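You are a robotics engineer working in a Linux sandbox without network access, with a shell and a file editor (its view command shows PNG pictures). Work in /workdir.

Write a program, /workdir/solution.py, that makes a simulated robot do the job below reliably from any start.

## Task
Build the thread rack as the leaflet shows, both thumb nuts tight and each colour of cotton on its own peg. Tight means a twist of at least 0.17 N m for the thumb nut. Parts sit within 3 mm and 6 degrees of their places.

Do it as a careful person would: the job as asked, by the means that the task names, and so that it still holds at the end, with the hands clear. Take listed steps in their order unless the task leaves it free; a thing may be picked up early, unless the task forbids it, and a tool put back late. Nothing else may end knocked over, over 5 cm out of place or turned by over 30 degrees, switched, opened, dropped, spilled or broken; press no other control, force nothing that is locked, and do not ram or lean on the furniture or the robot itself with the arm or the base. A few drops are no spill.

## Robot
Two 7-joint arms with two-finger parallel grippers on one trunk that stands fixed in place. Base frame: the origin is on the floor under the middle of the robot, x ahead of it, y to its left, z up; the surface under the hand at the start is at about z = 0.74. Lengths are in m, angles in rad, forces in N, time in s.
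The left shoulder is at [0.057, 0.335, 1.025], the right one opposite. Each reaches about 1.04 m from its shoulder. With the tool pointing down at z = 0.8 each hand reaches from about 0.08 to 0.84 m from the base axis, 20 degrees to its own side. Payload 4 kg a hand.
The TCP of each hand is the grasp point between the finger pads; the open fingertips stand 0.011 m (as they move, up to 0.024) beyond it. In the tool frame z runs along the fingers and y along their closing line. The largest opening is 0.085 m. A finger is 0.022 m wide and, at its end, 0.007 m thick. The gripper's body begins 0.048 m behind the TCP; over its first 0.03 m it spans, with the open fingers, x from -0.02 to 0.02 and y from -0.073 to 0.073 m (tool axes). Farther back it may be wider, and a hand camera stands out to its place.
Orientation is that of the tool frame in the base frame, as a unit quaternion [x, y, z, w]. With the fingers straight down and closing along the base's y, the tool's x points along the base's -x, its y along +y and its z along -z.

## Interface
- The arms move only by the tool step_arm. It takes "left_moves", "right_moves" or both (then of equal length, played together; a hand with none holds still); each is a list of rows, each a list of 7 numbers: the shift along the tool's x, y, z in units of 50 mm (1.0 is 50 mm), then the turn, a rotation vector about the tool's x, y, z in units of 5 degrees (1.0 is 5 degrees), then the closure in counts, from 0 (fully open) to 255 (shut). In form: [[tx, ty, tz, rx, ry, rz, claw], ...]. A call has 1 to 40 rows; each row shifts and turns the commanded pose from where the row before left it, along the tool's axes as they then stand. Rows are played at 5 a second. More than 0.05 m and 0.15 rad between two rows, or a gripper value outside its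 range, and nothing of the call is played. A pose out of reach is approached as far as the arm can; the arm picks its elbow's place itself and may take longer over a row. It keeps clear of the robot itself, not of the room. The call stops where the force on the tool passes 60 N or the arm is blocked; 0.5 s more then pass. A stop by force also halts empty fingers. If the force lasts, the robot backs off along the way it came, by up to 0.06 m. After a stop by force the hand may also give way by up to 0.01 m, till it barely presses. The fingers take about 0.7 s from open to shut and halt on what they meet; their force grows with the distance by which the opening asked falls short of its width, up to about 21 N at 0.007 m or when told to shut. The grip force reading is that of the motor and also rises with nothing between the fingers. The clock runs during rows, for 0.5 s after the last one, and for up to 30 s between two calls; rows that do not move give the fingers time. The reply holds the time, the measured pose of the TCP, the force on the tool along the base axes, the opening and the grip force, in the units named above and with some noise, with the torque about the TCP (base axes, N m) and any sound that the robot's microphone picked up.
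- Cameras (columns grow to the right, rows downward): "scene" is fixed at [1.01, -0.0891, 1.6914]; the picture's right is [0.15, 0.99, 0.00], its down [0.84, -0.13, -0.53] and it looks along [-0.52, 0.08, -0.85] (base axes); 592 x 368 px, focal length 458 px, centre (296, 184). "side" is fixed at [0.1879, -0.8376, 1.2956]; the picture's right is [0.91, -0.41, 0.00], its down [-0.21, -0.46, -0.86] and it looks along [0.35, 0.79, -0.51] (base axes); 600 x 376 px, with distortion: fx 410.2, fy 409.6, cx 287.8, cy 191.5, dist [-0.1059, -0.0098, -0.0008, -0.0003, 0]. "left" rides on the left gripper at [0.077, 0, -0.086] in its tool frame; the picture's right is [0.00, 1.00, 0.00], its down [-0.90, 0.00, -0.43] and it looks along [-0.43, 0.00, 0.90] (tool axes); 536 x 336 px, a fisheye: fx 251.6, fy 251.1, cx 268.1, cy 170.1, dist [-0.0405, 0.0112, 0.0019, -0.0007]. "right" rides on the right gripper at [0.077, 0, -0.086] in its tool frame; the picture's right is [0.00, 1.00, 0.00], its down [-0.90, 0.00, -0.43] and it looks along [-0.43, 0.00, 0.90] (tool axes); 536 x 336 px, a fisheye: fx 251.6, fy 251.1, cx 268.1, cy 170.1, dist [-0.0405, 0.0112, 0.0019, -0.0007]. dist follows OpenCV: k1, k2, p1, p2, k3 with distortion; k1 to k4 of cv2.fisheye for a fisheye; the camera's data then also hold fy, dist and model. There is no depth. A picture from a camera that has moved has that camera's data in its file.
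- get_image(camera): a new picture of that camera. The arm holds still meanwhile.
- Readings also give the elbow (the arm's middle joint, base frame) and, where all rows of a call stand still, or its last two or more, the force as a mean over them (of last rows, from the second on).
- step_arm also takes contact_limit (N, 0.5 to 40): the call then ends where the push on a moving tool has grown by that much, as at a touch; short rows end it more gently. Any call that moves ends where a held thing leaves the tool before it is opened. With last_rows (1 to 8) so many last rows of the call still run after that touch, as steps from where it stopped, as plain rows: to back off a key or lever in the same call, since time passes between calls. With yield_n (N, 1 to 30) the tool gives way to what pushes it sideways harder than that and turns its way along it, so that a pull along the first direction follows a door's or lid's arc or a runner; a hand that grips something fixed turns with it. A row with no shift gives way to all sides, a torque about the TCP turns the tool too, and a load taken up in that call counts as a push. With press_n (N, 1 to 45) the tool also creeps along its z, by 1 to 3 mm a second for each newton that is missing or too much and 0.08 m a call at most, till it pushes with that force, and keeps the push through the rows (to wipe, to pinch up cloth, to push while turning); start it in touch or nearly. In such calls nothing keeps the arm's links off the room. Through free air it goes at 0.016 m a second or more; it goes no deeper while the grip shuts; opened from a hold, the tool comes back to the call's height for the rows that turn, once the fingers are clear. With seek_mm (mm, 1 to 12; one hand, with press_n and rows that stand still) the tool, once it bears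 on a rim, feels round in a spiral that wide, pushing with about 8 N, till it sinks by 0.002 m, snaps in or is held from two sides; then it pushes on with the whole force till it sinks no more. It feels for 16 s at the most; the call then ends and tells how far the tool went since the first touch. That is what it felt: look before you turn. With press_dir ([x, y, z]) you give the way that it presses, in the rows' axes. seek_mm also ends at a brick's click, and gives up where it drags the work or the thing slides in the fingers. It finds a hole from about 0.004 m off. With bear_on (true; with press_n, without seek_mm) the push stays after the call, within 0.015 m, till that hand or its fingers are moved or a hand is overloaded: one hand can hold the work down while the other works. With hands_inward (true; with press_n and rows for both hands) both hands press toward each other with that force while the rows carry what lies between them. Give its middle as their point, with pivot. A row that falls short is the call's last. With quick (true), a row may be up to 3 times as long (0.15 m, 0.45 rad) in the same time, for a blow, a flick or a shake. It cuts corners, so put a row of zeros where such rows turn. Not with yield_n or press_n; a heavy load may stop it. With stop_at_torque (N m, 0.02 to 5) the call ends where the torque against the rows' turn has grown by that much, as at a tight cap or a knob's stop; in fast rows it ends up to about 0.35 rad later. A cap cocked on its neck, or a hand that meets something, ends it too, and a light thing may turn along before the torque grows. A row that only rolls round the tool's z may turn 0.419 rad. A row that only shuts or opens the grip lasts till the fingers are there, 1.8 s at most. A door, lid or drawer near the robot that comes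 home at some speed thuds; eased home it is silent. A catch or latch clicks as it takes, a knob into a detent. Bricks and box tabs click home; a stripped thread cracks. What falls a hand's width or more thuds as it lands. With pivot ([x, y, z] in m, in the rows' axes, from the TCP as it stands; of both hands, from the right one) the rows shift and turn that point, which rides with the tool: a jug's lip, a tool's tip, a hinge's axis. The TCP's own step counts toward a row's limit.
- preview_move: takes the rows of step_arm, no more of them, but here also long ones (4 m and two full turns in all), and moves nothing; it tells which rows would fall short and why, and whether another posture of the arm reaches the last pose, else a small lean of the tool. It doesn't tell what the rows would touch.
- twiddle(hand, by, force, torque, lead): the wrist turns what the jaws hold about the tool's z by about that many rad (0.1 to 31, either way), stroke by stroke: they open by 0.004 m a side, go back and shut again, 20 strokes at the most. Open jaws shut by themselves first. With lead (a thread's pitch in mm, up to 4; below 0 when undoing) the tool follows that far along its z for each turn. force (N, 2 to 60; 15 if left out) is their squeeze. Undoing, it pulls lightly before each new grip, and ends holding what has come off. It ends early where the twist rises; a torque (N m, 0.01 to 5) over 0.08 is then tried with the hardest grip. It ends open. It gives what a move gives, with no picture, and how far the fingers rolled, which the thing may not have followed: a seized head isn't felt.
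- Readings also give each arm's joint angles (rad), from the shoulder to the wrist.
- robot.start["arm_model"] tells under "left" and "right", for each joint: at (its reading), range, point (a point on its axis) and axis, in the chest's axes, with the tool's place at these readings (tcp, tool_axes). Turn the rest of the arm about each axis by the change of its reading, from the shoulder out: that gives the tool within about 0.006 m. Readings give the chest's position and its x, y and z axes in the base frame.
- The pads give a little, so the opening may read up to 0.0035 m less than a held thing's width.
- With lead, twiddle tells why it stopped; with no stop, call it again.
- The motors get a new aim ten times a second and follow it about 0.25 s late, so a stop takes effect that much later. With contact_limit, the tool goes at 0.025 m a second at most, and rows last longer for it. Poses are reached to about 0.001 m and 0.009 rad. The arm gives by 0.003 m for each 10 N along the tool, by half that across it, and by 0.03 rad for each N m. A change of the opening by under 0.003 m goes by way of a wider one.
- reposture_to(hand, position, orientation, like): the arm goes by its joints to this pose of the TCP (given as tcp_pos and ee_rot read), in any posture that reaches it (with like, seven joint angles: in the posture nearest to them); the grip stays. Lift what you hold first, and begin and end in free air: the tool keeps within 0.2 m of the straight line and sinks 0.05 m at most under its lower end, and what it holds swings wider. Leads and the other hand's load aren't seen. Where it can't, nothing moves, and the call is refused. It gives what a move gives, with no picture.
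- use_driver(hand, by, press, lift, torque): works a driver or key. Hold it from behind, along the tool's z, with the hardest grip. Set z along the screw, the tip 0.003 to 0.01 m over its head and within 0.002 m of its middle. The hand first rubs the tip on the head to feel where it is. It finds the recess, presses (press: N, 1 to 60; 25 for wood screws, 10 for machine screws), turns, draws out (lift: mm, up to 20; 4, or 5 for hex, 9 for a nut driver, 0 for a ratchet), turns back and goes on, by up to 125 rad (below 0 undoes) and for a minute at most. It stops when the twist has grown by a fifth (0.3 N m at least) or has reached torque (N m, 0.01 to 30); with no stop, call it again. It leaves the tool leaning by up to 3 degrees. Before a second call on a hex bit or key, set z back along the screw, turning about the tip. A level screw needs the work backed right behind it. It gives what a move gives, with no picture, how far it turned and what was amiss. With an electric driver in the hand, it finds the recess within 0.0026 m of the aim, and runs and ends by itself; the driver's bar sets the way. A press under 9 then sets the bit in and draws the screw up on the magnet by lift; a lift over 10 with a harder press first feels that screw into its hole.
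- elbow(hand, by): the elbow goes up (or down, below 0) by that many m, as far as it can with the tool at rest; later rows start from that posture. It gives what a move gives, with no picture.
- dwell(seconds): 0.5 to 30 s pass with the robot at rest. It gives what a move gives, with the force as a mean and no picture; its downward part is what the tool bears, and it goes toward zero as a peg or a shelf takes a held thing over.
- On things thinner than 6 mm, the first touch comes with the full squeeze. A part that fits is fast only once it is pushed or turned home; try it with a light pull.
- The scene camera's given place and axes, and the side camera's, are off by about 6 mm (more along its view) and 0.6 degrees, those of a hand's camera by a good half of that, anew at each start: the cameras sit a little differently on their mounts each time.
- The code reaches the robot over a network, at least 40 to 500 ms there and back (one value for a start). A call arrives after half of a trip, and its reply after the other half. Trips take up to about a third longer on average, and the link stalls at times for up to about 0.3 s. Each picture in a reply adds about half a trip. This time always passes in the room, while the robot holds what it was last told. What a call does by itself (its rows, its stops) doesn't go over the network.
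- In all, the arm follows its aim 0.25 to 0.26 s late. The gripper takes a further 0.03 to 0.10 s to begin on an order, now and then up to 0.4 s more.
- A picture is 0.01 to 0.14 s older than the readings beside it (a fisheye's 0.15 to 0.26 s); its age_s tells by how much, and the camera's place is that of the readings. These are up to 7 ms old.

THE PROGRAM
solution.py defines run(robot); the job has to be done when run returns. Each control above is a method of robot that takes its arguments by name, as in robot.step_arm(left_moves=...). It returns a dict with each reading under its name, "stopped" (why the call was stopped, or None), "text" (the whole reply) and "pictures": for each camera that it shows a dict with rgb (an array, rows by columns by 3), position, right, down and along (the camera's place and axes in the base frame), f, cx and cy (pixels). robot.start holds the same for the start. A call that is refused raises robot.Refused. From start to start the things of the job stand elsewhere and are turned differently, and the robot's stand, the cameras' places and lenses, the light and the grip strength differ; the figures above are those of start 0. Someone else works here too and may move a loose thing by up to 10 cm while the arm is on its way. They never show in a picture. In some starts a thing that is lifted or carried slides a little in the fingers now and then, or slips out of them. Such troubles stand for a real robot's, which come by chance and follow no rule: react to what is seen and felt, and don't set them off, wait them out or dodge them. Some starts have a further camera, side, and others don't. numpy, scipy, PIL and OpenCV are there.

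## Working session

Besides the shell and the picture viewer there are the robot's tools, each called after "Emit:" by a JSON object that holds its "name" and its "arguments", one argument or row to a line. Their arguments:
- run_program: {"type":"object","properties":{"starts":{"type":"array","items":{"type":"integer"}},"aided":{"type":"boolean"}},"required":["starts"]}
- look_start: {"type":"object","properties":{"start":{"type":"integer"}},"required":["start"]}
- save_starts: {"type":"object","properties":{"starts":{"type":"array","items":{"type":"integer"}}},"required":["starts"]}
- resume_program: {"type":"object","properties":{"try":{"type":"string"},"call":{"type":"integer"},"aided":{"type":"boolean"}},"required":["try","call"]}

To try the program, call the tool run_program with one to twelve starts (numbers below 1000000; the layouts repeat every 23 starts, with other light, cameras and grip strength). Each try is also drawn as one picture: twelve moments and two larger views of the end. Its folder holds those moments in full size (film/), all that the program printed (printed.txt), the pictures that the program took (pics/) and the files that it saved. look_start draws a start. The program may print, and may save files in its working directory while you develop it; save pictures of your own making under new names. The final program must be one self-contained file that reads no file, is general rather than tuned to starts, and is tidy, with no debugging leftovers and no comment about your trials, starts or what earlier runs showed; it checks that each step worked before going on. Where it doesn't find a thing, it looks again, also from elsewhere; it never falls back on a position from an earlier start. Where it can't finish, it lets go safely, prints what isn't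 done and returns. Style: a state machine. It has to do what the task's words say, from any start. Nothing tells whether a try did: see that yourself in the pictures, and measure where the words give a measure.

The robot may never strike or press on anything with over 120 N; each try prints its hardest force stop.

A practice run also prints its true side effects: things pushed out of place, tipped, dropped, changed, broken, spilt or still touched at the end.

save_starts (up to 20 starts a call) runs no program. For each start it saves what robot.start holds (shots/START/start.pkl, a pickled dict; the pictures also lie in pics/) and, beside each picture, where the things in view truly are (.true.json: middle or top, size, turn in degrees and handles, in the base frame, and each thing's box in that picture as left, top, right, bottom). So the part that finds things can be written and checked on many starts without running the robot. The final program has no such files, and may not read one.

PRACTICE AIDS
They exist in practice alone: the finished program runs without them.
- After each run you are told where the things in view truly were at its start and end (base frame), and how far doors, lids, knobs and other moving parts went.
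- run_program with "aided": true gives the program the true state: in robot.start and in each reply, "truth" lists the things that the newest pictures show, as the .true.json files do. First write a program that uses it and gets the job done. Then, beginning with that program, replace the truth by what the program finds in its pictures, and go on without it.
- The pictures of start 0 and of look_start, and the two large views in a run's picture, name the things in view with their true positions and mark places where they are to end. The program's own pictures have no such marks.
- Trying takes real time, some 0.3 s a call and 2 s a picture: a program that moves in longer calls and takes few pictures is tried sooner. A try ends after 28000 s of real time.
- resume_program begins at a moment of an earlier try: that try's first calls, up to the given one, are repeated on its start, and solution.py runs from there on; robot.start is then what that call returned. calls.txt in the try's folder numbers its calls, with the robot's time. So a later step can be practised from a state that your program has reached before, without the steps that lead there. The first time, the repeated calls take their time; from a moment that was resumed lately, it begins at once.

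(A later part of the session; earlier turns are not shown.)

```bash
cd /workdir; cat src/40_arm.py src/50_motion.py
```

```text
# ---------------------------------------------------------------- arms

FULL_OPENING = 0.085
ROW_SHIFT, ROW_TURN = 0.045, 0.14
SHORT = "out of reach"


def claw_for(opening):
    return float(np.clip(255 * (1 - opening / (FULL_OPENING + 0.001)), 0, 255))


class Arm:
    """One arm: its readings, its kinematics and its plain moves."""

    def __init__(self, rig, name):
        self.rig, self.name = rig, name
        self.model = rig.robot.start["arm_model"][name]
        self.chest = np.array(rig.reply["chest position"], float)
        points = np.array(self.model["point"])
        self.shoulder = self.chest + [points[0][0], points[0][1], points[1][2]]
        self.upper = np.linalg.norm(points[3] - points[1])
        self.fore = np.linalg.norm(points[5] - points[3])
        self.tool = np.linalg.norm(np.array(self.model["tcp"]) - points[5])
        self.roll_sign = np.sign(np.dot(self.model["axis"][6], self.model["tool_axes"][2]))
        self.offset, self.skew = np.zeros(3), np.eye(3)
        self.claw = 0.0
        self.aim = self.pose

    def reading(self, key):
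        return np.array(self.rig.reply[f"{self.name}_{key}"], float)

    @property
    def pose(self):
        """The tool's pose: its reading, less the error that the last picture's data showed."""
        axes = Rotation.from_quat(self.reading("ee_rot")).as_matrix()
        return frame(self.reading("tcp_pos") + self.offset, self.skew @ axes)

    @property
    def opening(self):
        return float(self.reading("opening"))

    @property
    def force(self):
        steady = f"{self.name}_mean force" in self.rig.reply
        return self.reading("mean force" if steady else "force")

    def adopt(self, pose):
        """Takes the tool's pose from a picture, which gives it more exactly than the reading."""
        before = self.pose
        self.offset = pose[:3, 3] - self.reading("tcp_pos")
        self.skew = pose[:3, :3] @ Rotation.from_quat(self.reading("ee_rot")).as_matrix().T
        self.aim = self.aim @ inverse(before) @ pose

    # kinematics

    def posture(self, poses):
        """For poses (n, 4, 4), with the elbow up: spare reach, wrist bend, last joint, elbow, wrist."""
        tool_x, tool_z = poses[:, :3, 0], poses[:, :3, 2]
        wrist = poses[:, :3, 3] - self.tool * tool_z
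        length = np.linalg.norm(wrist - self.shoulder, axis=1)
        out = unit(wrist - self.shoulder)
        hinge = unit(np.cross(Z, out))
        used = np.minimum(length, self.upper + self.fore - 1e-6)
        along = (self.upper ** 2 - self.fore ** 2 + used ** 2) / (2 * used)
        rise = np.sqrt(np.maximum(self.upper ** 2 - along ** 2, 0))
        elbow = self.shoulder + along[:, None] * out + rise[:, None] * np.cross(out, hinge)
        forearm = unit(wrist - elbow)
        bend = np.arccos(np.clip(np.sum(forearm * tool_z, axis=1), -1, 1))
        pin = unit(np.cross(forearm, tool_z))
        pin *= np.where(np.sum(pin * hinge, axis=1) < -0.5, -1, 1)[:, None]
        zero = np.cross(tool_z, pin)
        roll = np.arctan2(np.sum(np.cross(zero, tool_x) * tool_z, axis=1), np.sum(zero * tool_x, axis=1))
        spare = np.minimum(self.upper + self.fore - length, length - 0.27)
        return spare, bend, roll, elbow, wrist

    @property
    def is_twisted(self):
        """Whether the arm has got into another posture than the one that its moves are planned for."""
        _, bend, roll, _, _ = self.posture(self.pose[None])
        return bend[0] > 0.3 and abs(self.roll_sign * self.reading("joint angles")[6] - roll[0]) > 1.2

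    def forward(self, joints):
        pose = np.eye(4)
        for angle, at, point, axis in zip(joints, self.model["at"], self.model["point"], self.model["axis"]):
            pose = pose @ frame(point) @ turn(unit(axis) * (angle - at)) @ frame(-np.array(point))
        return frame(self.chest) @ pose @ frame(self.model["tcp"], np.array(self.model["tool_axes"]).T)

    def elbow_up_joints(self, pose):
        _, bend, roll, _, wrist = self.posture(pose[None])
        out = wrist[0] - self.shoulder
        swing = np.arctan2(out[1], out[0]) * np.sign(self.model["axis"][0][2])

        def miss(joints):
            error = inverse(pose) @ self.forward(joints)
            return np.r_[error[:3, 3], 0.3 * rotation_vector(error), joints[2]]

        return least_squares(miss, [swing, 0.5, 0, 1.3, 0, bend[0], self.roll_sign * roll[0]]).x

    def strain(self, poses):
        """What the poses cost the arm; infinite where it cannot take them."""
        spare, bend, roll, _, _ = self.posture(poses)
        cost = (2 * np.exp(-np.abs(spare) / 0.02) + 4 * np.exp(-np.abs(spare) / 0.004) + np.exp((bend - 2.0) / 0.12)
                + 1.5 * np.exp(-bend / 0.2) + np.exp((np.abs(roll) - 2.7) / 0.3))
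        return np.where((spare > 1.5 * MM) & (bend < 1.99) & (np.abs(roll) < 2.8), cost, np.inf)

    def polar(self, pose):
        """The wrist's bearing, distance and height from the shoulder, the tool's z as seen that way, and its roll."""
        out = pose[:3, 3] - self.tool * pose[:3, 2] - self.shoulder
        bearing = np.arctan2(out[1], out[0])
        seen = turn(-bearing * Z) @ pose
        roll = yaw_of(inverse(frame_zx(0 * Z, seen[:3, 2], np.cross(seen[:3, 2], Y))) @ seen)
        return np.array([bearing, np.hypot(out[0], out[1]), out[2], *seen[:3, 2], roll])

    def from_polar(self, polar):
        bearing, distance, height, *tool_z, roll = polar
        seen = frame_zx([distance, 0, height] + self.tool * unit(tool_z), tool_z, np.cross(tool_z, Y))
        return level_frame(self.shoulder, bearing) @ seen @ turn(roll * Z)

    def sweep(self, start, goal, spacing=0.025):
        """Poses on the way round the shoulder to the goal, rolling the way that the last joint allows."""
        first, last = self.polar(start), self.polar(goal)
        for polar, pose in ((first, start), (last, goal)):
            roll = self.posture(pose[None])[2][0]
            polar[6] = roll + wrapped(polar[6] - roll) if abs(polar[6]) > 1.8 and abs(roll) > 1.8 else polar[6]
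        if abs(first[6]) > 2.0 and gap(start, self.pose)[1] < 0.5:
            joint = self.roll_sign * self.reading("joint angles")[6]
            first[6] = joint + wrapped(first[6] - joint)
        change = np.abs(last - first)
        length = max(gap(start, goal)[0], 0.17 * (change[6] + change[0]), 0.2 * np.linalg.norm(change[3:6]))
        return np.array([self.from_polar(first + share * (last - first))
                         for share in np.linspace(0, 1, 2 + int(length / spacing))])

    def raised(self, poses, lift):
        """The poses lifted, and moved in or out where that would take them out of reach."""
        out = poses[:, :3, 3] - self.tool * poses[:, :3, 2] - self.shoulder
        length, distance = np.linalg.norm(out, axis=1), np.hypot(out[:, 0], out[:, 1])
        least, most = (np.sqrt(np.maximum(limit ** 2 - (out[:, 2] + lift) ** 2, 0.01))
                       for limit in (np.minimum(length, 0.3), np.maximum(length, self.upper + self.fore - 0.015)))
        poses = poses.copy()
        poses[:, :2, 3] += out[:, :2] * (np.clip(distance, least, most) / distance - 1)[:, None]
        poses[:, 2, 3] += lift
        return poses

    # moves

    def rows(self, poses, step, turning):
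        """Rows that pass along the poses at an even pace; step is a row's length, for all poses or for each."""
        poses = [self.aim, *poses]
        legs = np.array([gap(a, b) for a, b in zip(poses, poses[1:])])
        clock = np.r_[0, np.cumsum(np.maximum(legs[:, 0] / step, legs[:, 1] / turning) + 1e-6)]
        rows, at = [], self.aim
        for place in np.interp(np.linspace(0, clock[-1], 2 + int(clock[-1]))[1:], clock, np.arange(len(poses))):
            leg = min(int(place), len(legs) - 1)
            following = between(poses[leg], poses[leg + 1], place - leg)
            change = inverse(at) @ following
            rows.append([*(change[:3, 3] / 0.05).tolist(),
                         *(np.degrees(rotation_vector(change)) / 5).tolist(), self.claw])
            at = following
        return rows

    def still(self, count):
        return [[0.0] * 6 + [self.claw] for _ in range(count)]

    def play(self, rows, **options):
        """Plays rows; returns why the arm was stopped, or None."""
        for first in range(0, len(rows), 40):
            reply = self.rig.call("step_arm", **{f"{self.name}_moves": rows[first:first + 40]}, **options)
            if reply["stopped"] or SHORT in reply["text"]:
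                return reply["stopped"] or SHORT
        return None

    def follow(self, poses, step=ROW_SHIFT, rest=1, wait=0, turning=ROW_TURN, **options):
        """Moves through the poses, between so many still rows; returns why the arm was stopped, or None."""
        stopped = self.play(self.still(wait) + self.rows(poses, step, turning) + self.still(rest), **options)
        if not stopped and self.is_at(poses[-1]):
            self.aim = between(poses[-1], self.pose, 0.25)
        else:
            self.aim = poses[-1] if not stopped and self.is_pressing else self.pose
        return stopped

    @property
    def is_pressing(self):
        return np.linalg.norm(self.force) > 6

    def is_at(self, pose, distance=6 * MM, angle=0.04):
        return bool(np.all(np.array(gap(self.pose, pose)) < [distance, angle]))

    def set_opening(self, opening):
        self.claw = claw_for(opening)
        self.play(self.still(1))

    def shut(self):
        self.claw = 255.0
        self.play(self.still(1))

    def special(self, control, **arguments):
        """A control that leaves the tool at a pose of its own choosing."""
        reply = self.rig.call(control, hand=self.name, **arguments)
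        self.aim = self.pose
        return reply

    def reposture(self, pose):
        """Goes by the joints to the pose, with the elbow up."""
        self.special("reposture_to", position=(pose[:3, 3] - self.offset).tolist(),
                     orientation=Rotation.from_matrix(pose[:3, :3]).as_quat().tolist(),
                     like=self.elbow_up_joints(pose).tolist())


# ---------------------------------------------------------------- moving among things

LIFTS = np.arange(14) * 0.025
ROOM = 0.04
MAST = rod(-66, 0, (700, 1700), 80)
GAZES = orientations((0, 0.3, 0.6, 0.9, 1.2), 12, 12)


def cheapest_levels(toll):
    """For each station the level of the cheapest way that climbs at the first and comes down at the last."""
    total, choices = np.cumsum(toll[0]), []
    for station in toll[1:]:
        options = np.array([np.r_[np.inf, total[:-1]] + 0.4, total, np.r_[total[1:], np.inf] + 0.4])
        choices.append(options.argmin(axis=0) - 1)
        total = options.min(axis=0) + station
    levels = [np.argmin(total + np.cumsum(toll[-1]) - toll[-1])]
    for choice in choices[::-1]:
        levels.append(levels[-1] + choice[levels[-1]])
    return levels[::-1]


class Load:
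    """A thing between the fingers; its hold is its pose in the tool's axes."""

    # How far the hold may be off: across the pads, along their closing line, and upward.
    FIRM = (1.0, 0.6, 0.06), (0.008, 0.002, 0.008)
    SLID = (1.0, 0.6, 8), (0.008, 0.002, 0.008)
    SWUNG = (0.5, 0.6, 6), (0.015, 0.2, 0.015)

    def __init__(self, thing, jaws, hold, upward):
        self.thing, self.jaws, self.hold, self.anchor = thing, jaws, hold, hold
        self.origin, self.upward, self.best = thing.pose, upward, 0.55

    @property
    def grips(self):
        return Grips(inverse(self.hold)[None], self.jaws[None], np.zeros(1))

    def below(self, tool):
        """Where the thing would be if it had fallen from the tool at this pose, as high as it was taken from."""
        pose = tool @ self.hold
        if np.linalg.norm((pose - self.origin)[:2, 3]) < 0.02:
            return Thing(self.thing.shape, self.origin)
        return Thing(self.thing.shape, shifted(pose, (self.origin - pose)[2, 3] * Z))

    def fitted(self, view, others, hold, upward, freedom, reaches):
        trial = Thing(self.thing.shape, view.tool @ hold)
        axes = frame_zx(0 * Z, upward * [1, 0, 1], np.cross(Y, upward))
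        return fit(trial, [view], others, leeway(*freedom, view.tool @ axes, trial.centre), reaches)

    def slid(self, view, others, firm):
        """The thing as the picture shows it if it has plainly slid down or, being long, swung; else None."""
        shape, upward = self.thing.shape, view.tool[2, :3]
        long, down = shape.size > 0.05, -unit(upward * [1, 0, 1])
        slides = [(0, 0)] if long else []
        if firm.score < 0.8 * self.best and shape is not NUT:
            slides = itertools.product(np.arange(-4, 25, 4) * MM, (0, -0.15, 0.15) if long else (0,))
        trials = [self.fitted(view, others, frame(drop * down) @ turn(pitch * Y) @ self.anchor, upward,
                              self.SWUNG if long else self.SLID, (6, 3, 2)) for drop, pitch in slides]
        best = max((trial for trial in trials if trial.seen > 20 and (long or gap(trial.pose, firm.pose)[0] > 4 * MM)),
                   key=lambda trial: trial.score, default=firm)
        note("hold", self.thing, "firm", firm.score, firm.seen, deviation(view.tool @ self.anchor, firm.pose, view.tool, shape), "SLID" if best.score > max(firm.score + (0.05 if long else 0.1), 0.3) else "loose", best.score, best.seen, deviation(view.tool @ self.anchor, best.pose, view.tool, shape))  # DBG
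        return best if best.score > max(firm.score + (0.05 if long else 0.1), 0.3) else None

    def measure(self, view, others):
        """Brings the hold up to date by a picture."""
        firm = self.fitted(view, others, self.anchor, self.upward, self.FIRM, (4, 2))
        slid = self.slid(view, others, firm)
        if slid:
            self.anchor = inverse(view.tool) @ slid.pose
        if slid or firm.score > 0.6 * self.best:
            seen = slid or firm
            self.hold, self.best = inverse(view.tool) @ seen.pose, max(self.best, seen.score)
        self.thing.pose = view.tool @ self.hold
        view.load = Solids([solid.moved(self.hold) for solid in self.thing.shape.solids])


class Hand(Arm):
    """An arm with its camera and its load, which keeps clear of what has been found."""

    def __init__(self, rig, name):
        super().__init__(rig, name)
        self.camera = Camera()
        self.load = None

    @property
    def other(self):
        return next(hand for hand in self.rig.hands if hand is not self)

    def look(self):
        view = View(self.rig.picture(self.name), self.camera, self.opening)
        self.adopt(view.tool)
        if self.load:
            self.load.measure(view, self.rig.things)
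        return view

    def obstacles(self, *without):
        trunk = [MAST, *(rod(*hand.shoulder[:2] / MM, (600, 1100), 130) for hand in self.rig.hands)]
        return Solids([solid for thing in self.rig.things if thing not in without for solid in thing.solids] + trunk)

    def body(self, opening, hold=None, shape=None):
        """Balls, in the tool's axes, for the hand and what it holds."""
        balls = hand_balls(int(round(np.clip(opening, 0, FULL_OPENING) / MM)))
        if hold is None:
            return balls
        return np.vstack([balls, np.c_[apply(hold, shape.balls[:, :3]), shape.balls[:, 3]]])

    def own_body(self):
        if self.load:
            return self.body(self.opening, self.load.hold, self.load.thing.shape)
        return self.body((1 - self.claw / 255) * FULL_OPENING)

    def clearance(self, poses, body, obstacles):
        """For each pose the least gap to an obstacle, and the height of the lowest point over the floor."""
        _, _, _, elbow, wrist = self.posture(poses)
        forearm = wrist[:, None] + np.linspace(0, 1, 5)[:, None] * (elbow - wrist)[:, None]
        centres = np.concatenate([body[:, :3] @ poses[:, :3, :3].transpose(0, 2, 1) + poses[:, None, :3, 3], forearm], 1)
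        radii = np.broadcast_to(np.r_[body[:, 3], [0.06] * 5], centres.shape[:2])
        gaps = obstacles.distance(np.c_[centres.reshape(-1, 3), radii.ravel()], ROOM).reshape(radii.shape)
        return gaps.min(axis=1), (centres[..., 2] - radii).min(axis=1) - self.rig.floor

    def route(self, goal):
        """The lowest roomy way to the goal, and the clearance along it."""
        sweep = self.sweep(self.aim, goal)
        poses = np.stack([self.raised(sweep, lift) for lift in LIFTS], axis=1)
        gaps, height = self.clearance(poses.reshape(-1, 4, 4), self.own_body(), self.obstacles())
        gaps = np.minimum(gaps, height)
        toll = (1 + 40 * (1 - gaps / ROOM) ** 4 + 1000 * (gaps < 0) + 4 * np.clip(1 - height / 0.08, 0, 1)
                + 100 * np.isinf(self.strain(poses.reshape(-1, 4, 4)))).reshape(poses.shape[:2])
        levels = cheapest_levels(toll)
        cells = ([(0, level) for level in range(levels[0])] + list(enumerate(levels))
                 + [(len(sweep) - 1, level) for level in range(levels[-1])[::-1]])
        stations, levels = np.array(cells).T
        gaps = gaps.reshape(toll.shape)[stations, levels]
        if gaps.min() < min(gaps[0], gaps[-1], 0) - 2 * MM:
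            raise Blocked(f"there is no free way for the {self.name} hand")
        return poses[stations, levels], gaps

    def travel(self, poses, gaps):
        """Passes along poses, slowly where there is little room or the wrist is nearly straight; True if it arrives."""
        pace = np.clip(ndimage.minimum_filter1d(self.posture(poses)[1], 3) / 0.6, 0.5, 1)
        stopped = self.follow(poses, pace * np.clip(1.2 * gaps, 0.012, ROW_SHIFT), turning=pace * ROW_TURN)
        if stopped not in (None, SHORT) or self.is_pressing:
            self.follow(self.raised(self.pose[None], 0.03), 0.012)
            raise Trouble(f"the {self.name} hand was stopped on its way: {stopped or 'it touches something'}")
        return self.is_at(poses[-1])

    def go(self, goal):
        """Goes over and round things to a pose in free air; it makes sure of its place before it comes near them."""
        for remedy in (self.straighten, self.start_afresh, self.straighten, None):
            poses, gaps = self.route(goal)
            stage = 1 + max(np.flatnonzero(gaps > 0.85 * ROOM), default=0)
            legs = (slice(1, stage), slice(stage, None)) if 4 < stage < len(poses) else (slice(1, None),)
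            gaps = ndimage.minimum_filter1d(gaps, 3)
            if all(self.travel(poses[leg], gaps[leg]) for leg in legs):
                return
            note("not there", self.name, deviation(goal, self.pose), self.reading("joint angles"))  # DBG
            if remedy:
                remedy()
        raise Blocked(f"the {self.name} hand did not reach its goal")

    def start_afresh(self):
        """Rises clear of everything and takes the usual posture, out to the side."""
        berth = shifted(self.berth, 0.1 * bool(self.load) * Z)
        note("afresh", self.name, self.reading("joint angles"))  # DBG
        self.follow(self.raised(self.aim[None], max(berth[2, 3] - self.aim[2, 3], MM)), 0.03)
        if self.pose[2, 3] > berth[2, 3] - 0.12:
            self.reposture(berth)

    def straighten(self):
        """Brings the elbow back up where it has drifted aside."""
        if self.posture(self.pose[None])[3][0, 2] - self.reading("elbow")[2] > 0.015:
            self.special("elbow", by=0.2)

    def stance(self, bearing, distance, height, pitch=0.0):
        """A pose by the tool's bearing and distance from the shoulder, with the camera on the far side."""
        out = heading(bearing)
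        position = self.shoulder * [1, 1, 0] + distance * out + height * Z
        return frame_zx(position, np.sin(pitch) * out - np.cos(pitch) * Z, out + Z)

    @property
    def berth(self):
        """The pose out to the side in which the arm leaves the table to the other one."""
        return self.stance(1.35 * np.sign(self.shoulder[1]), 0.36, 1.15)

    @property
    def is_parked(self):
        return self.is_at(self.berth, 0.02, 0.1)

    def park(self):
        if not self.is_parked:
            self.go(self.berth)

    def effort(self, poses):
        """About how many seconds it takes to get to each pose."""
        roll = np.abs(self.posture(poses)[2] - self.posture(self.aim[None])[2])
        lean = np.linalg.norm(poses[:, :3, 2] - self.aim[:3, 2], axis=1)
        return np.maximum(np.linalg.norm(poses[:, :3, 3] - self.aim[:3, 3], axis=1) / 0.2, np.hypot(roll, lean) / 0.7)

    def viewpoints(self, point, distance, flattest=1.0):
        """Poses that aim the camera at the point from this distance, and what they cost the arm."""
        cameras = GAZES @ self.camera.mount
        poses = GAZES.copy()
        poses[:, :3, 3] = point - distance * cameras[:, :3, 2] - cameras[:, :3, 3]
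        slant = np.arccos(-cameras[:, 2, 2])
        cost = self.strain(poses)
        usable = (slant <= flattest) & (cost < 1.5)
        return poses[usable], cost[usable]

    def first_free(self, poses, cost, margin=0.025):
        """The cheapest of the poses at which the hand has room, or None."""
        order, body, obstacles = np.argsort(cost), self.own_body(), self.obstacles()
        for first in range(0, len(order), 40):
            batch = poses[order[first:first + 40]]
            gaps, height = self.clearance(batch, body, obstacles)
            free = np.flatnonzero((gaps >= margin) & (height > 0.06))
            if len(free):
                return batch[free[0]]
        return None

    def outlook(self, point, distance, earlier=(), **slants):
        """A free pose that shows the point: near at hand, from above, and unlike the earlier ones."""
        for farther in (1, 1.2, 1.5, 2):
            poses, cost = self.viewpoints(point, farther * distance, **slants)
            gaze = poses[:, :3, :3] @ self.camera.mount[:3, 2]
            cost = cost + 0.12 * self.effort(poses) + 2 * (1 + gaze[:, 2])
            for pose in earlier:
                cost += 3 * np.exp(-np.linalg.norm(gaze - pose[:3, :3] @ self.camera.mount[:3, 2], axis=1) / 0.4)
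                cost += np.exp(-np.linalg.norm(poses[:, :3, 0] - pose[:3, 0], axis=1) / 0.8)
            pose = self.first_free(poses, cost)
            if pose is not None:
                return pose
        return None

    def handicap(self, point):
        """How awkward it is for this hand to look at the point."""
        poses, cost = self.viewpoints(point, 0.32)
        return np.min(cost + 2 * (1 + poses[:, 2, :3] @ self.camera.mount[:3, 2]), initial=9) \
            + 0.3 * np.linalg.norm(point - self.shoulder)


class Rig:
    """The robot with its newest readings, and the things that have been found."""

    def __init__(self, robot):
        self.robot, self.reply, self.things = robot, robot.start, []
        self.floor, self.area, self.ground = TABLE, None, None
        self.attempt, self.shunned = [], []
        self.hands = [Hand(self, name) for name in ("left", "right")]

    def call(self, control, **arguments):
        try:
            self.reply = getattr(self.robot, control)(**arguments)
        except self.robot.Refused as refusal:
            raise Trouble(f"{control} was refused: {refusal}") from None
        return self.reply

    def picture(self, camera):
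        return self.robot.get_image(camera=camera)["pictures"][camera]

    def all(self, *shapes):
        return [thing for thing in self.things if thing.shape in shapes]

    def on_table(self, points):
        """Whether the points lie where the table is known to be: among the things that stood on it."""
        return self.ground.find_simplex(points[:, :2]) >= 0
```

```bash
cd /workdir; cat src/60_grasps.py src/65_steps.py
```

```text
# ---------------------------------------------------------------- choosing grasps

HOVER = 0.04


@dataclass
class Grips:
    """Ways to hold a shape: the tool's poses in its axes, the jaws (shut on it, and open round it) and their costs."""
    poses: np.ndarray
    jaws: np.ndarray
    costs: np.ndarray

    def __getitem__(self, chosen):
        return Grips(self.poses[chosen], self.jaws[chosen], self.costs[chosen])


def pinches(shape, closing, width, faces, anchors, pitches, depths, asides=(0,), weight=0.1, extra=0, marks=()):
    """Holds across a pair of faces: the anchor lies so deep in the pads and so far aside of their middle.

    A hold costs more for a short bite, for a long lever, and for each of the marks that the camera does not show.
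    """
    tip, sideways = fingertip(width * MM), np.cross(closing, -Z)
    face = np.vstack([apply(solid.pose, list(itertools.product(*[Shape.spread(half, 1.5 * MM) for half in solid.half])))
                      for solid in faces])
    hand = hand_balls(int(width + 12))
    for anchor, pitch, depth, aside in itertools.product(anchors, pitches, depths, asides):
        pose = frame_zx(np.array(anchor) * MM, -Z, sideways) @ turn(np.radians(pitch) * Y) \
            @ frame((aside * MM, 0, depth * MM - tip))
        local = (apply(inverse(pose), face + error * MM * sideways) for error in (-2, 2))
        patches = [points[(np.abs(points[:, 0]) < 10.5 * MM) & (np.abs(points[:, 2] - tip + 0.016) < 0.015)]
                   for points in local]
        bite = min(np.minimum(tip - patch[:, 2], 11 * MM - np.abs(patch[:, 0])).max(initial=0) for patch in patches)
        if bite < 3 * MM or shape.body.distance(np.c_[apply(pose, hand[:, :3]), hand[:, 3]]).min() < 3 * MM:
            continue
        if shape.body.distance(as_balls(apply(pose, MOUNT[None, :3, 3]))).min() < 0.04:
            continue
        spread = max(min(np.sqrt(patch.var(axis=0).sum()) for patch in patches), 0.1 * MM)
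        lever = np.linalg.norm((apply(pose, patches[0].mean(axis=0)) - shape.core.mean(axis=0))[:2])
        if lever * weight < 25 * spread:
            cost = 6 * MM / spread + lever * (weight / 11 / spread + 8) + 3 * np.exp((3 * MM - bite) / (2 * MM))
            sights = [unit(apply(inverse(pose @ MOUNT), mark)) for mark in marks]
            cost += sum(1.5 * (sight[1] < -0.52) for sight in sights)
            yield pose, np.array([width, max(width + 9, 24)]) * MM, cost + extra
            if width > 20 and shape is not SIDE:
                yield pose, np.array([width, width + 4.5]) * MM, cost + extra + 0.4


@functools.lru_cache(maxsize=None)
def grips_of(shape):
    def pitches(most):
        return range(-most, most + 1, 15)

    def plank(length, width, top, marks=()):
        return pinches(shape, Y, width, [box((-length, length), (0, 0), (0, top))],
                       [(x, 0, top / 2) for x in (0, -22, 22, -44, 44, -70, 70)], pitches(60), range(-10, 7, 2),
                       weight=0.6, marks=marks)

    if shape is REEL:
        holds = pinches(REEL, Y, 26, [box((0, 0), (0, 0), (0, 40))], [(0, 0, 28)], pitches(120), (1, 5, 9, 14), (-5, 0, 5))
    elif shape is NUT:
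        holds = pinches(NUT, Y, 26, [box((0, 0), (0, 0), NUT_HEAD)], [(0, 0, 12)], pitches(180)[1:], (0, 2, 4, 6, 9),
                        (-8.5, -7, -3.5, 0, 3.5, 7, 8.5))
    elif shape is RAIL:
        holds = list(plank(110, 34, RAIL_TOP))
        for closing, x in itertools.product((X, Y), PEGS[1:3]):
            holds += pinches(RAIL, closing, 5.6, [box((x, x), (0, 0), (RAIL_TOP, PEG_TOP - 3))], [(x, 0, 25)],
                             pitches(75), (4, 9), weight=0.6, extra=4)
    elif shape is BAR:
        holds = plank(114, 22, BAR_TOP, [np.array([x, 0, BAR_TOP]) * MM for x in (-SLOT_X, SLOT_X)])
    else:
        plates = [Solid(solid.pose, solid.half * [0, 1, 1]) for solid in SIDE.solids if not solid.round]
        anchors = [(0, -78, 24), (0, -55, 24), (0, -26, 46), (0, 0, 46), (0, 10, 52), (0, 26, 72), (0, 78, 60), (0, 78, 140)]
        post = [box((-5, 5), (78, 78), (104, 160))]
        holds = [hold for way in (-1, 1) for hold in (
            *pinches(SIDE, way * X, 10, plates, anchors, pitches(90), (2, 7, 14), weight=1.3),
            *pinches(SIDE, way * Y, 24, post, [(0, 78, 135)], pitches(135), (-6, -3, 0, 3, 10), weight=2.0))]
        for way, skew in itertools.product((-1, 1), np.radians([-23, 23])):
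            holds += pinches(SIDE, way * heading(np.pi / 2 + skew), round(24 * np.cos(skew) + 10 * abs(np.sin(skew))), post,
                             [(0, 78, 135)], (-85, -75, -60, 60, 75, 85), (8, 14), weight=2.0, extra=2 + 3 * abs(skew))
    return Grips(*(np.array(column) for column in zip(*holds)))


def backed_off(poses, by=HOVER):
    """The poses drawn back as nearly upward as the plane of the pads allows."""
    closing, poses = poses[..., :3, 1], poses.copy()
    poses[..., :3, 3] += by * unit(Z - closing[..., 2:] * closing)
    return poses


def awkwardness(hand, poses):
    """What it costs to work at the poses: the arm's strain, and the tool's lean."""
    flat = poses.reshape(-1, 4, 4)
    upward = flat[:, 2, :3]
    lean = 0.8 * (1 + upward[:, 2]) + 0.6 * np.maximum(-upward[:, 0], 0) + np.abs(upward[:, 1])
    cost = np.maximum(hand.strain(flat), hand.strain(backed_off(flat))) + lean
    return np.where(np.abs(upward[:, 1]) < 0.7, cost, np.inf).reshape(poses.shape[:-2])


def crowding(gaps):
    return np.where(gaps > MM, 3 * np.exp(-np.abs(gaps) / (2.5 * MM)) + 0.5 * np.exp(-np.abs(gaps) / 0.015), np.inf)


class Options:
    """The poses with which a hand could hold a thing at one place; their costs are made exact only as needed."""

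    def __init__(self, hand, thing, pose, grips):
        self.hand, self.grips, self.obstacles = hand, grips, hand.obstacles(thing)
        self.poses = pose @ thing.shape.symmetries @ grips.poses[:, None]
        self.awkward = awkwardness(hand, self.poses)
        for failed in (pose for owner, pose in hand.rig.shunned if owner is hand):
            unlike = self.poses - failed
            self.awkward += 4 * np.exp(-np.sum((unlike[..., :2, 3] / 0.03) ** 2, axis=-1)
                                       - np.sum((unlike[..., :3, :3] / 0.6) ** 2, axis=(-1, -2)))
        self.cost, self.exact = self.awkward.copy(), np.isinf(self.awkward)
        self.weigh(*np.nonzero(~self.exact), whole=False)

    def weigh(self, rows, columns, whole):
        spreads = self.grips.jaws[rows, 1]
        for spread in np.unique(spreads):
            chosen = rows[spreads == spread], columns[spreads == spread]
            poses, body = self.poses[chosen], self.hand.body(spread)
            if whole:
                gaps = np.min([*self.hand.clearance(poses, body, self.obstacles),
                               *self.hand.clearance(backed_off(poses, HOVER / 2), body, self.obstacles)], axis=0)
                for lift in LIFTS[:7:2]:
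                    above = self.hand.raised(backed_off(poses), lift)
                    gaps = np.minimum(gaps, self.hand.clearance(above, body, self.obstacles)[0])
            else:
                tips = body[(body[:, 2] > body[:, 2].max() - 1e-6)]
                gaps = np.minimum(*self.hand.clearance(poses, tips, self.obstacles))
            self.cost[chosen] = self.awkward[chosen] + crowding(gaps)
            self.exact[chosen] = whole | np.isinf(self.cost[chosen])

    def refine(self, rows):
        columns = np.argsort(self.cost[rows], axis=1)[:, :4]
        rows = np.broadcast_to(rows[:, None], columns.shape)
        vague = ~self.exact[rows, columns]
        self.weigh(rows[vague], columns[vague], whole=True)

    def best(self, row):
        return self.poses[row, self.cost[row].argmin()]


def agree(*options, count=1):
    """The cheapest grips that suit all the options: their indices and their costs."""
    while True:
        total = options[0].grips.costs + sum(option.cost.min(axis=1) for option in options)
        order = np.argsort(total)[:count + 15]
        order = order[np.isfinite(total[order])]
        best = order[:count]
        if all(option.exact[best, option.cost[best].argmin(axis=1)].all() for option in options):
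            return best, total[best]
        for option in options:
            option.refine(order)


@dataclass
class Move:
    """One carry of a thing: to its place in the rack, or to a stop on the way where it is taken anew."""
    cost: float
    hand: Hand
    thing: Thing
    grasp: np.ndarray
    jaws: np.ndarray
    stop: np.ndarray = None


def carry(hand, thing, start, goal, grips):
    """The best way to carry the thing from one pose to another in one hold, or None."""
    taking, leaving = Options(hand, thing, start, grips), Options(hand, thing, goal, grips)
    for row, cost in zip(*agree(taking, leaving)):
        return Move(cost + 0.5 * hand.is_parked, hand, thing, taking.best(row), grips.jaws[row])
    return None


def cheapest(moves):
    return min((move for move in moves if move), key=lambda move: move.cost, default=None)


def resting_places(rig, thing):
    """Poses in which the thing could be set down, well supported and clear of the others; a plank may bridge a gap."""
    shape, others = thing.shape, [other for other in rig.things if other is not thing]
    solids = Solids([solid for other in others for solid in other.solids])
    poses = []
    for rest in lying(shape, UPRIGHT + ON_EDGE * (shape is NUT), LEVELS):
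        rest = shifted(rest, -apply(rest, shape.middle) * [1, 1, 0])
        level = apply(rest, shape.corners)[:, 2].min()
        outline = apply(rest, shape.edges[:, :3]) * [1, 1, 0]
        outline = outline[spread_out(outline, 24, 5 * MM)]
        outline = np.vstack([outline + 8 * MM * unit(outline), 0 * Z])
        turns = shape.turns if rest[2, 2] > 0.9 else 1
        for yaw in yaw_of(rig.area.pose) + np.arange(0, 2 * np.pi / turns - 0.01, np.pi / 6):
            places = np.array([level_frame(point * [1, 1, 0], yaw) for point in raster(rig.area, 0.025)])
            ground = (outline @ places[:, :3, :3].transpose(0, 2, 1) + places[:, None, :3, 3]).reshape(-1, 3)
            borne = rig.on_table(ground) if level < TABLE + MM else solids.distance(as_balls(ground + (level - MM) * Z), MM) < 0
            clear = solids.distance(np.c_[ground + (level + 6 * MM) * Z, np.full(len(ground), 5 * MM)], MM) > 0
            borne, clear = borne.reshape(len(places), -1), clear.reshape(len(places), -1)
            poses += list(places[(borne.mean(axis=1) > (0.8 if shape in (RAIL, BAR) else 0.99)) & clear.all(axis=1)] @ rest)
    return np.array(poses).reshape(-1, 4, 4)


def ease(hand, thing, places, grips):
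    """For each place about the least cost of holding the thing there in one of the grips."""
    result = np.full(len(places), np.inf)
    if not len(grips.costs):
        return result
    shape, obstacles, body = thing.shape, hand.obstacles(thing), hand.body(np.median(grips.jaws[:, 1]))
    holds, is_tip = shape.symmetries[::2 if shape.turns > 2 else 1] @ grips.poses[:, None], body[:, 2] > -0.02
    for index, place in enumerate(places):
        poses = place @ holds
        floor = np.where(is_tip, apply(place, shape.corners)[:, 2].min(), TABLE)
        spare = np.min(poses[..., 2, :3] @ body[:, :3].T - body[:, 3] - floor, axis=-1) + poses[..., 2, 3]
        rows, columns = np.nonzero(spare > MM)
        poses = poses[rows, columns]
        cost = awkwardness(hand, poses) + grips.costs[rows]
        best = np.argsort(cost)[:min(12, np.isfinite(cost).sum()):2]
        if len(best):
            result[index] = np.min(cost[best] + crowding(hand.clearance(poses[best], body, obstacles)[0]))
    return result


def workable(hand, thing, pose):
    """A choice of the grips that work at this pose."""
    grips = grips_of(thing.shape)
    rows, _ = agree(Options(hand, thing, pose, grips), count=150)
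    return grips[rows]


def by_way_of_a_stop(rig, thing, goal):
    """The best first move where the thing has to be set down and taken anew, or None."""
    taking, leaving = ({hand: grips for hand in rig.hands for grips in [workable(hand, thing, pose)] if len(grips.costs)}
                       for pose in (thing.pose, goal))
    if not taking or not leaving:
        return None
    everywhere = resting_places(rig, thing)
    remoteness = np.linalg.norm(everywhere[:, :3, 3] - rig.all(BASE)[0].centre, axis=1)
    everywhere = everywhere[np.argsort(remoteness * np.random.default_rng(0).random(len(everywhere)))]
    moves = []
    for batch in range(0, min(len(everywhere), 1200), 300):
        places = everywhere[batch:batch + 300]
        promise = np.zeros(len(places))
        for choice, most in ((taking, np.inf), (leaving, 30)):
            hopeful = np.isfinite(promise)
            promise[hopeful] += np.minimum(np.min([ease(hand, thing, places[hopeful], grips[::1 + len(grips.costs) // 50])
                                                 for hand, grips in choice.items()], axis=0), most)
        for place in places[np.argsort(promise)[:min(10, np.isfinite(promise).sum())]]:
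            first, second = (cheapest(carry(hand, thing, start, end, grips) for hand, grips in choice.items())
                             for choice, start, end in ((taking, thing.pose, place), (leaving, place, goal)))
            if first:
                first.stop = place
                first.cost += second.cost if second else 30 + 10 * tilt_of(place)
                moves.append(first)
        if any(move.cost < 30 for move in moves):
            break
    return cheapest(moves)


def plan(rig, things, goals):
    """The best first move toward the first goal, or None; the things that are left must serve the later goals."""
    moves = [[cheapest(carry(hand, thing, thing.pose, goal, grips_of(thing.shape)) for hand in rig.hands) for thing in things]
             for goal in goals[:len(things)]]
    costs = np.array([[move.cost if move else 50 for move in row] for row in moves])
    costs[1:] = np.minimum(costs[1:], 15)
    direct = moves[0][linear_sum_assignment(costs)[1][0]]
    if direct and direct.cost < 11:
        return direct
    return cheapest([direct, *(by_way_of_a_stop(rig, thing, goals[0]) for thing in things)])


# ---------------------------------------------------------------- the leaflet's steps

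@dataclass
class Joint:
    """How a kind of part meets the rack, in millimetres of the rack's axes.

    Its ends go in one after the other; each is aimed by its inset toward the part's middle,
    and goes in where it misses its opening by less than its window.
    """
    ends: np.ndarray
    depth: float
    windows: tuple = ((1.1, 1.1), (1.1, 1.1))
    insets: tuple = (0, 0)


NUT_TRAVEL = 6.5 * MM
ONE_END, TWO_ENDS = np.zeros((1, 3)), np.array([-SLOT_X * X, SLOT_X * X])
JOINTS = {SIDE: Joint(np.array([-90 * Y, 90 * Y]), SLOT_TOP - SLOT_FLOOR, ((0.55, 4), (4, 0.8)), (3, 0.5)),
          RAIL: Joint(TWO_ENDS, DOWEL), REEL: Joint(ONE_END, PEG_TOP - RAIL_TOP),
          BAR: Joint(TWO_ENDS, STUD_TOP - POST_TOP), NUT: Joint(ONE_END, STUD_TOP - POST_TOP - BAR_TOP)}


@dataclass(eq=False)
class Step:
    """One part of the rack: it goes to a point (millimetres) of the part below, or midway between two."""
    name: str
    shape: Shape
    below: tuple = ()
    point: tuple = (0, 0, 0)
    colour: str = ""
    part: Thing = None
    seat: np.ndarray = None
    done: bool = False
    failures: int = 0
    inspect_first: bool = False

    @property
    def goal(self):
        poses = [step.part.pose @ frame(np.array(self.point) * MM) for step in self.below]
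        if len(poses) == 1:
            return poses[0]
        left, right = (pose[:3, 3] for pose in poses)
        return frame_zx((left + right) / 2, Z, right - left)

    def matched(self, pose):
        """The same placing of the part, with its axes as near to the goal's as its symmetry allows."""
        poses = pose @ self.shape.symmetries
        return poses[np.argmax(np.einsum("nij,ij->n", poses[:, :3, :3], self.goal[:3, :3]))]

    def misses(self, pose):
        """By how much each end of the part at this pose misses its place, in the goal's axes."""
        ends = JOINTS[self.shape].ends * MM
        return apply(inverse(self.goal) @ self.matched(pose), ends) - ends

    def is_met_by(self, pose):
        """Whether the part at this pose is in its place; none can lie deeper, and a nut counts from the start of its thread."""
        misses, is_nut = self.misses(pose), self.shape is NUT
        misses[:, 2] = np.maximum(misses[:, 2] - is_nut * NUT_TRAVEL, 0)
        return np.linalg.norm(misses, axis=1).max() < (2.5 + 1.5 * is_nut) * MM and tilt_of(self.matched(pose)) < 0.1


def leaflet_steps():
    base = Step("base", BASE)
    sides = [Step(f"{name} side", SIDE, (base,), (x, 0, SLOT_FLOOR)) for name, x in (("left", -SLOT_X), ("right", SLOT_X))]
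    rails = [Step(f"{name} rail", RAIL, tuple(sides), (0, y, top)) for name, (y, top) in zip(("bottom", "middle", "top"), STEPS)]
    rows = (("white", "grey", "brown", "black"), ("green", "teal", "blue", "purple"), ("red", "orange", "yellow", "pink"))
    reels = [Step(f"{colour} reel", REEL, (rail,), (x, 0, RAIL_TOP), colour)
             for rail, colours in zip(rails[::-1], rows) for colour, x in zip(colours, PEGS)]
    bar = Step("tie bar", BAR, tuple(sides), (0, STUD_Y, POST_TOP))
    nuts = [Step(f"{side.name.split()[0]} thumb nut", NUT, (side,), (0, STUD_Y, POST_TOP + BAR_TOP)) for side in sides]
    rails[0].inspect_first = bar.inspect_first = True
    return [base, *sides, *rails, *reels, bar, *nuts]
```

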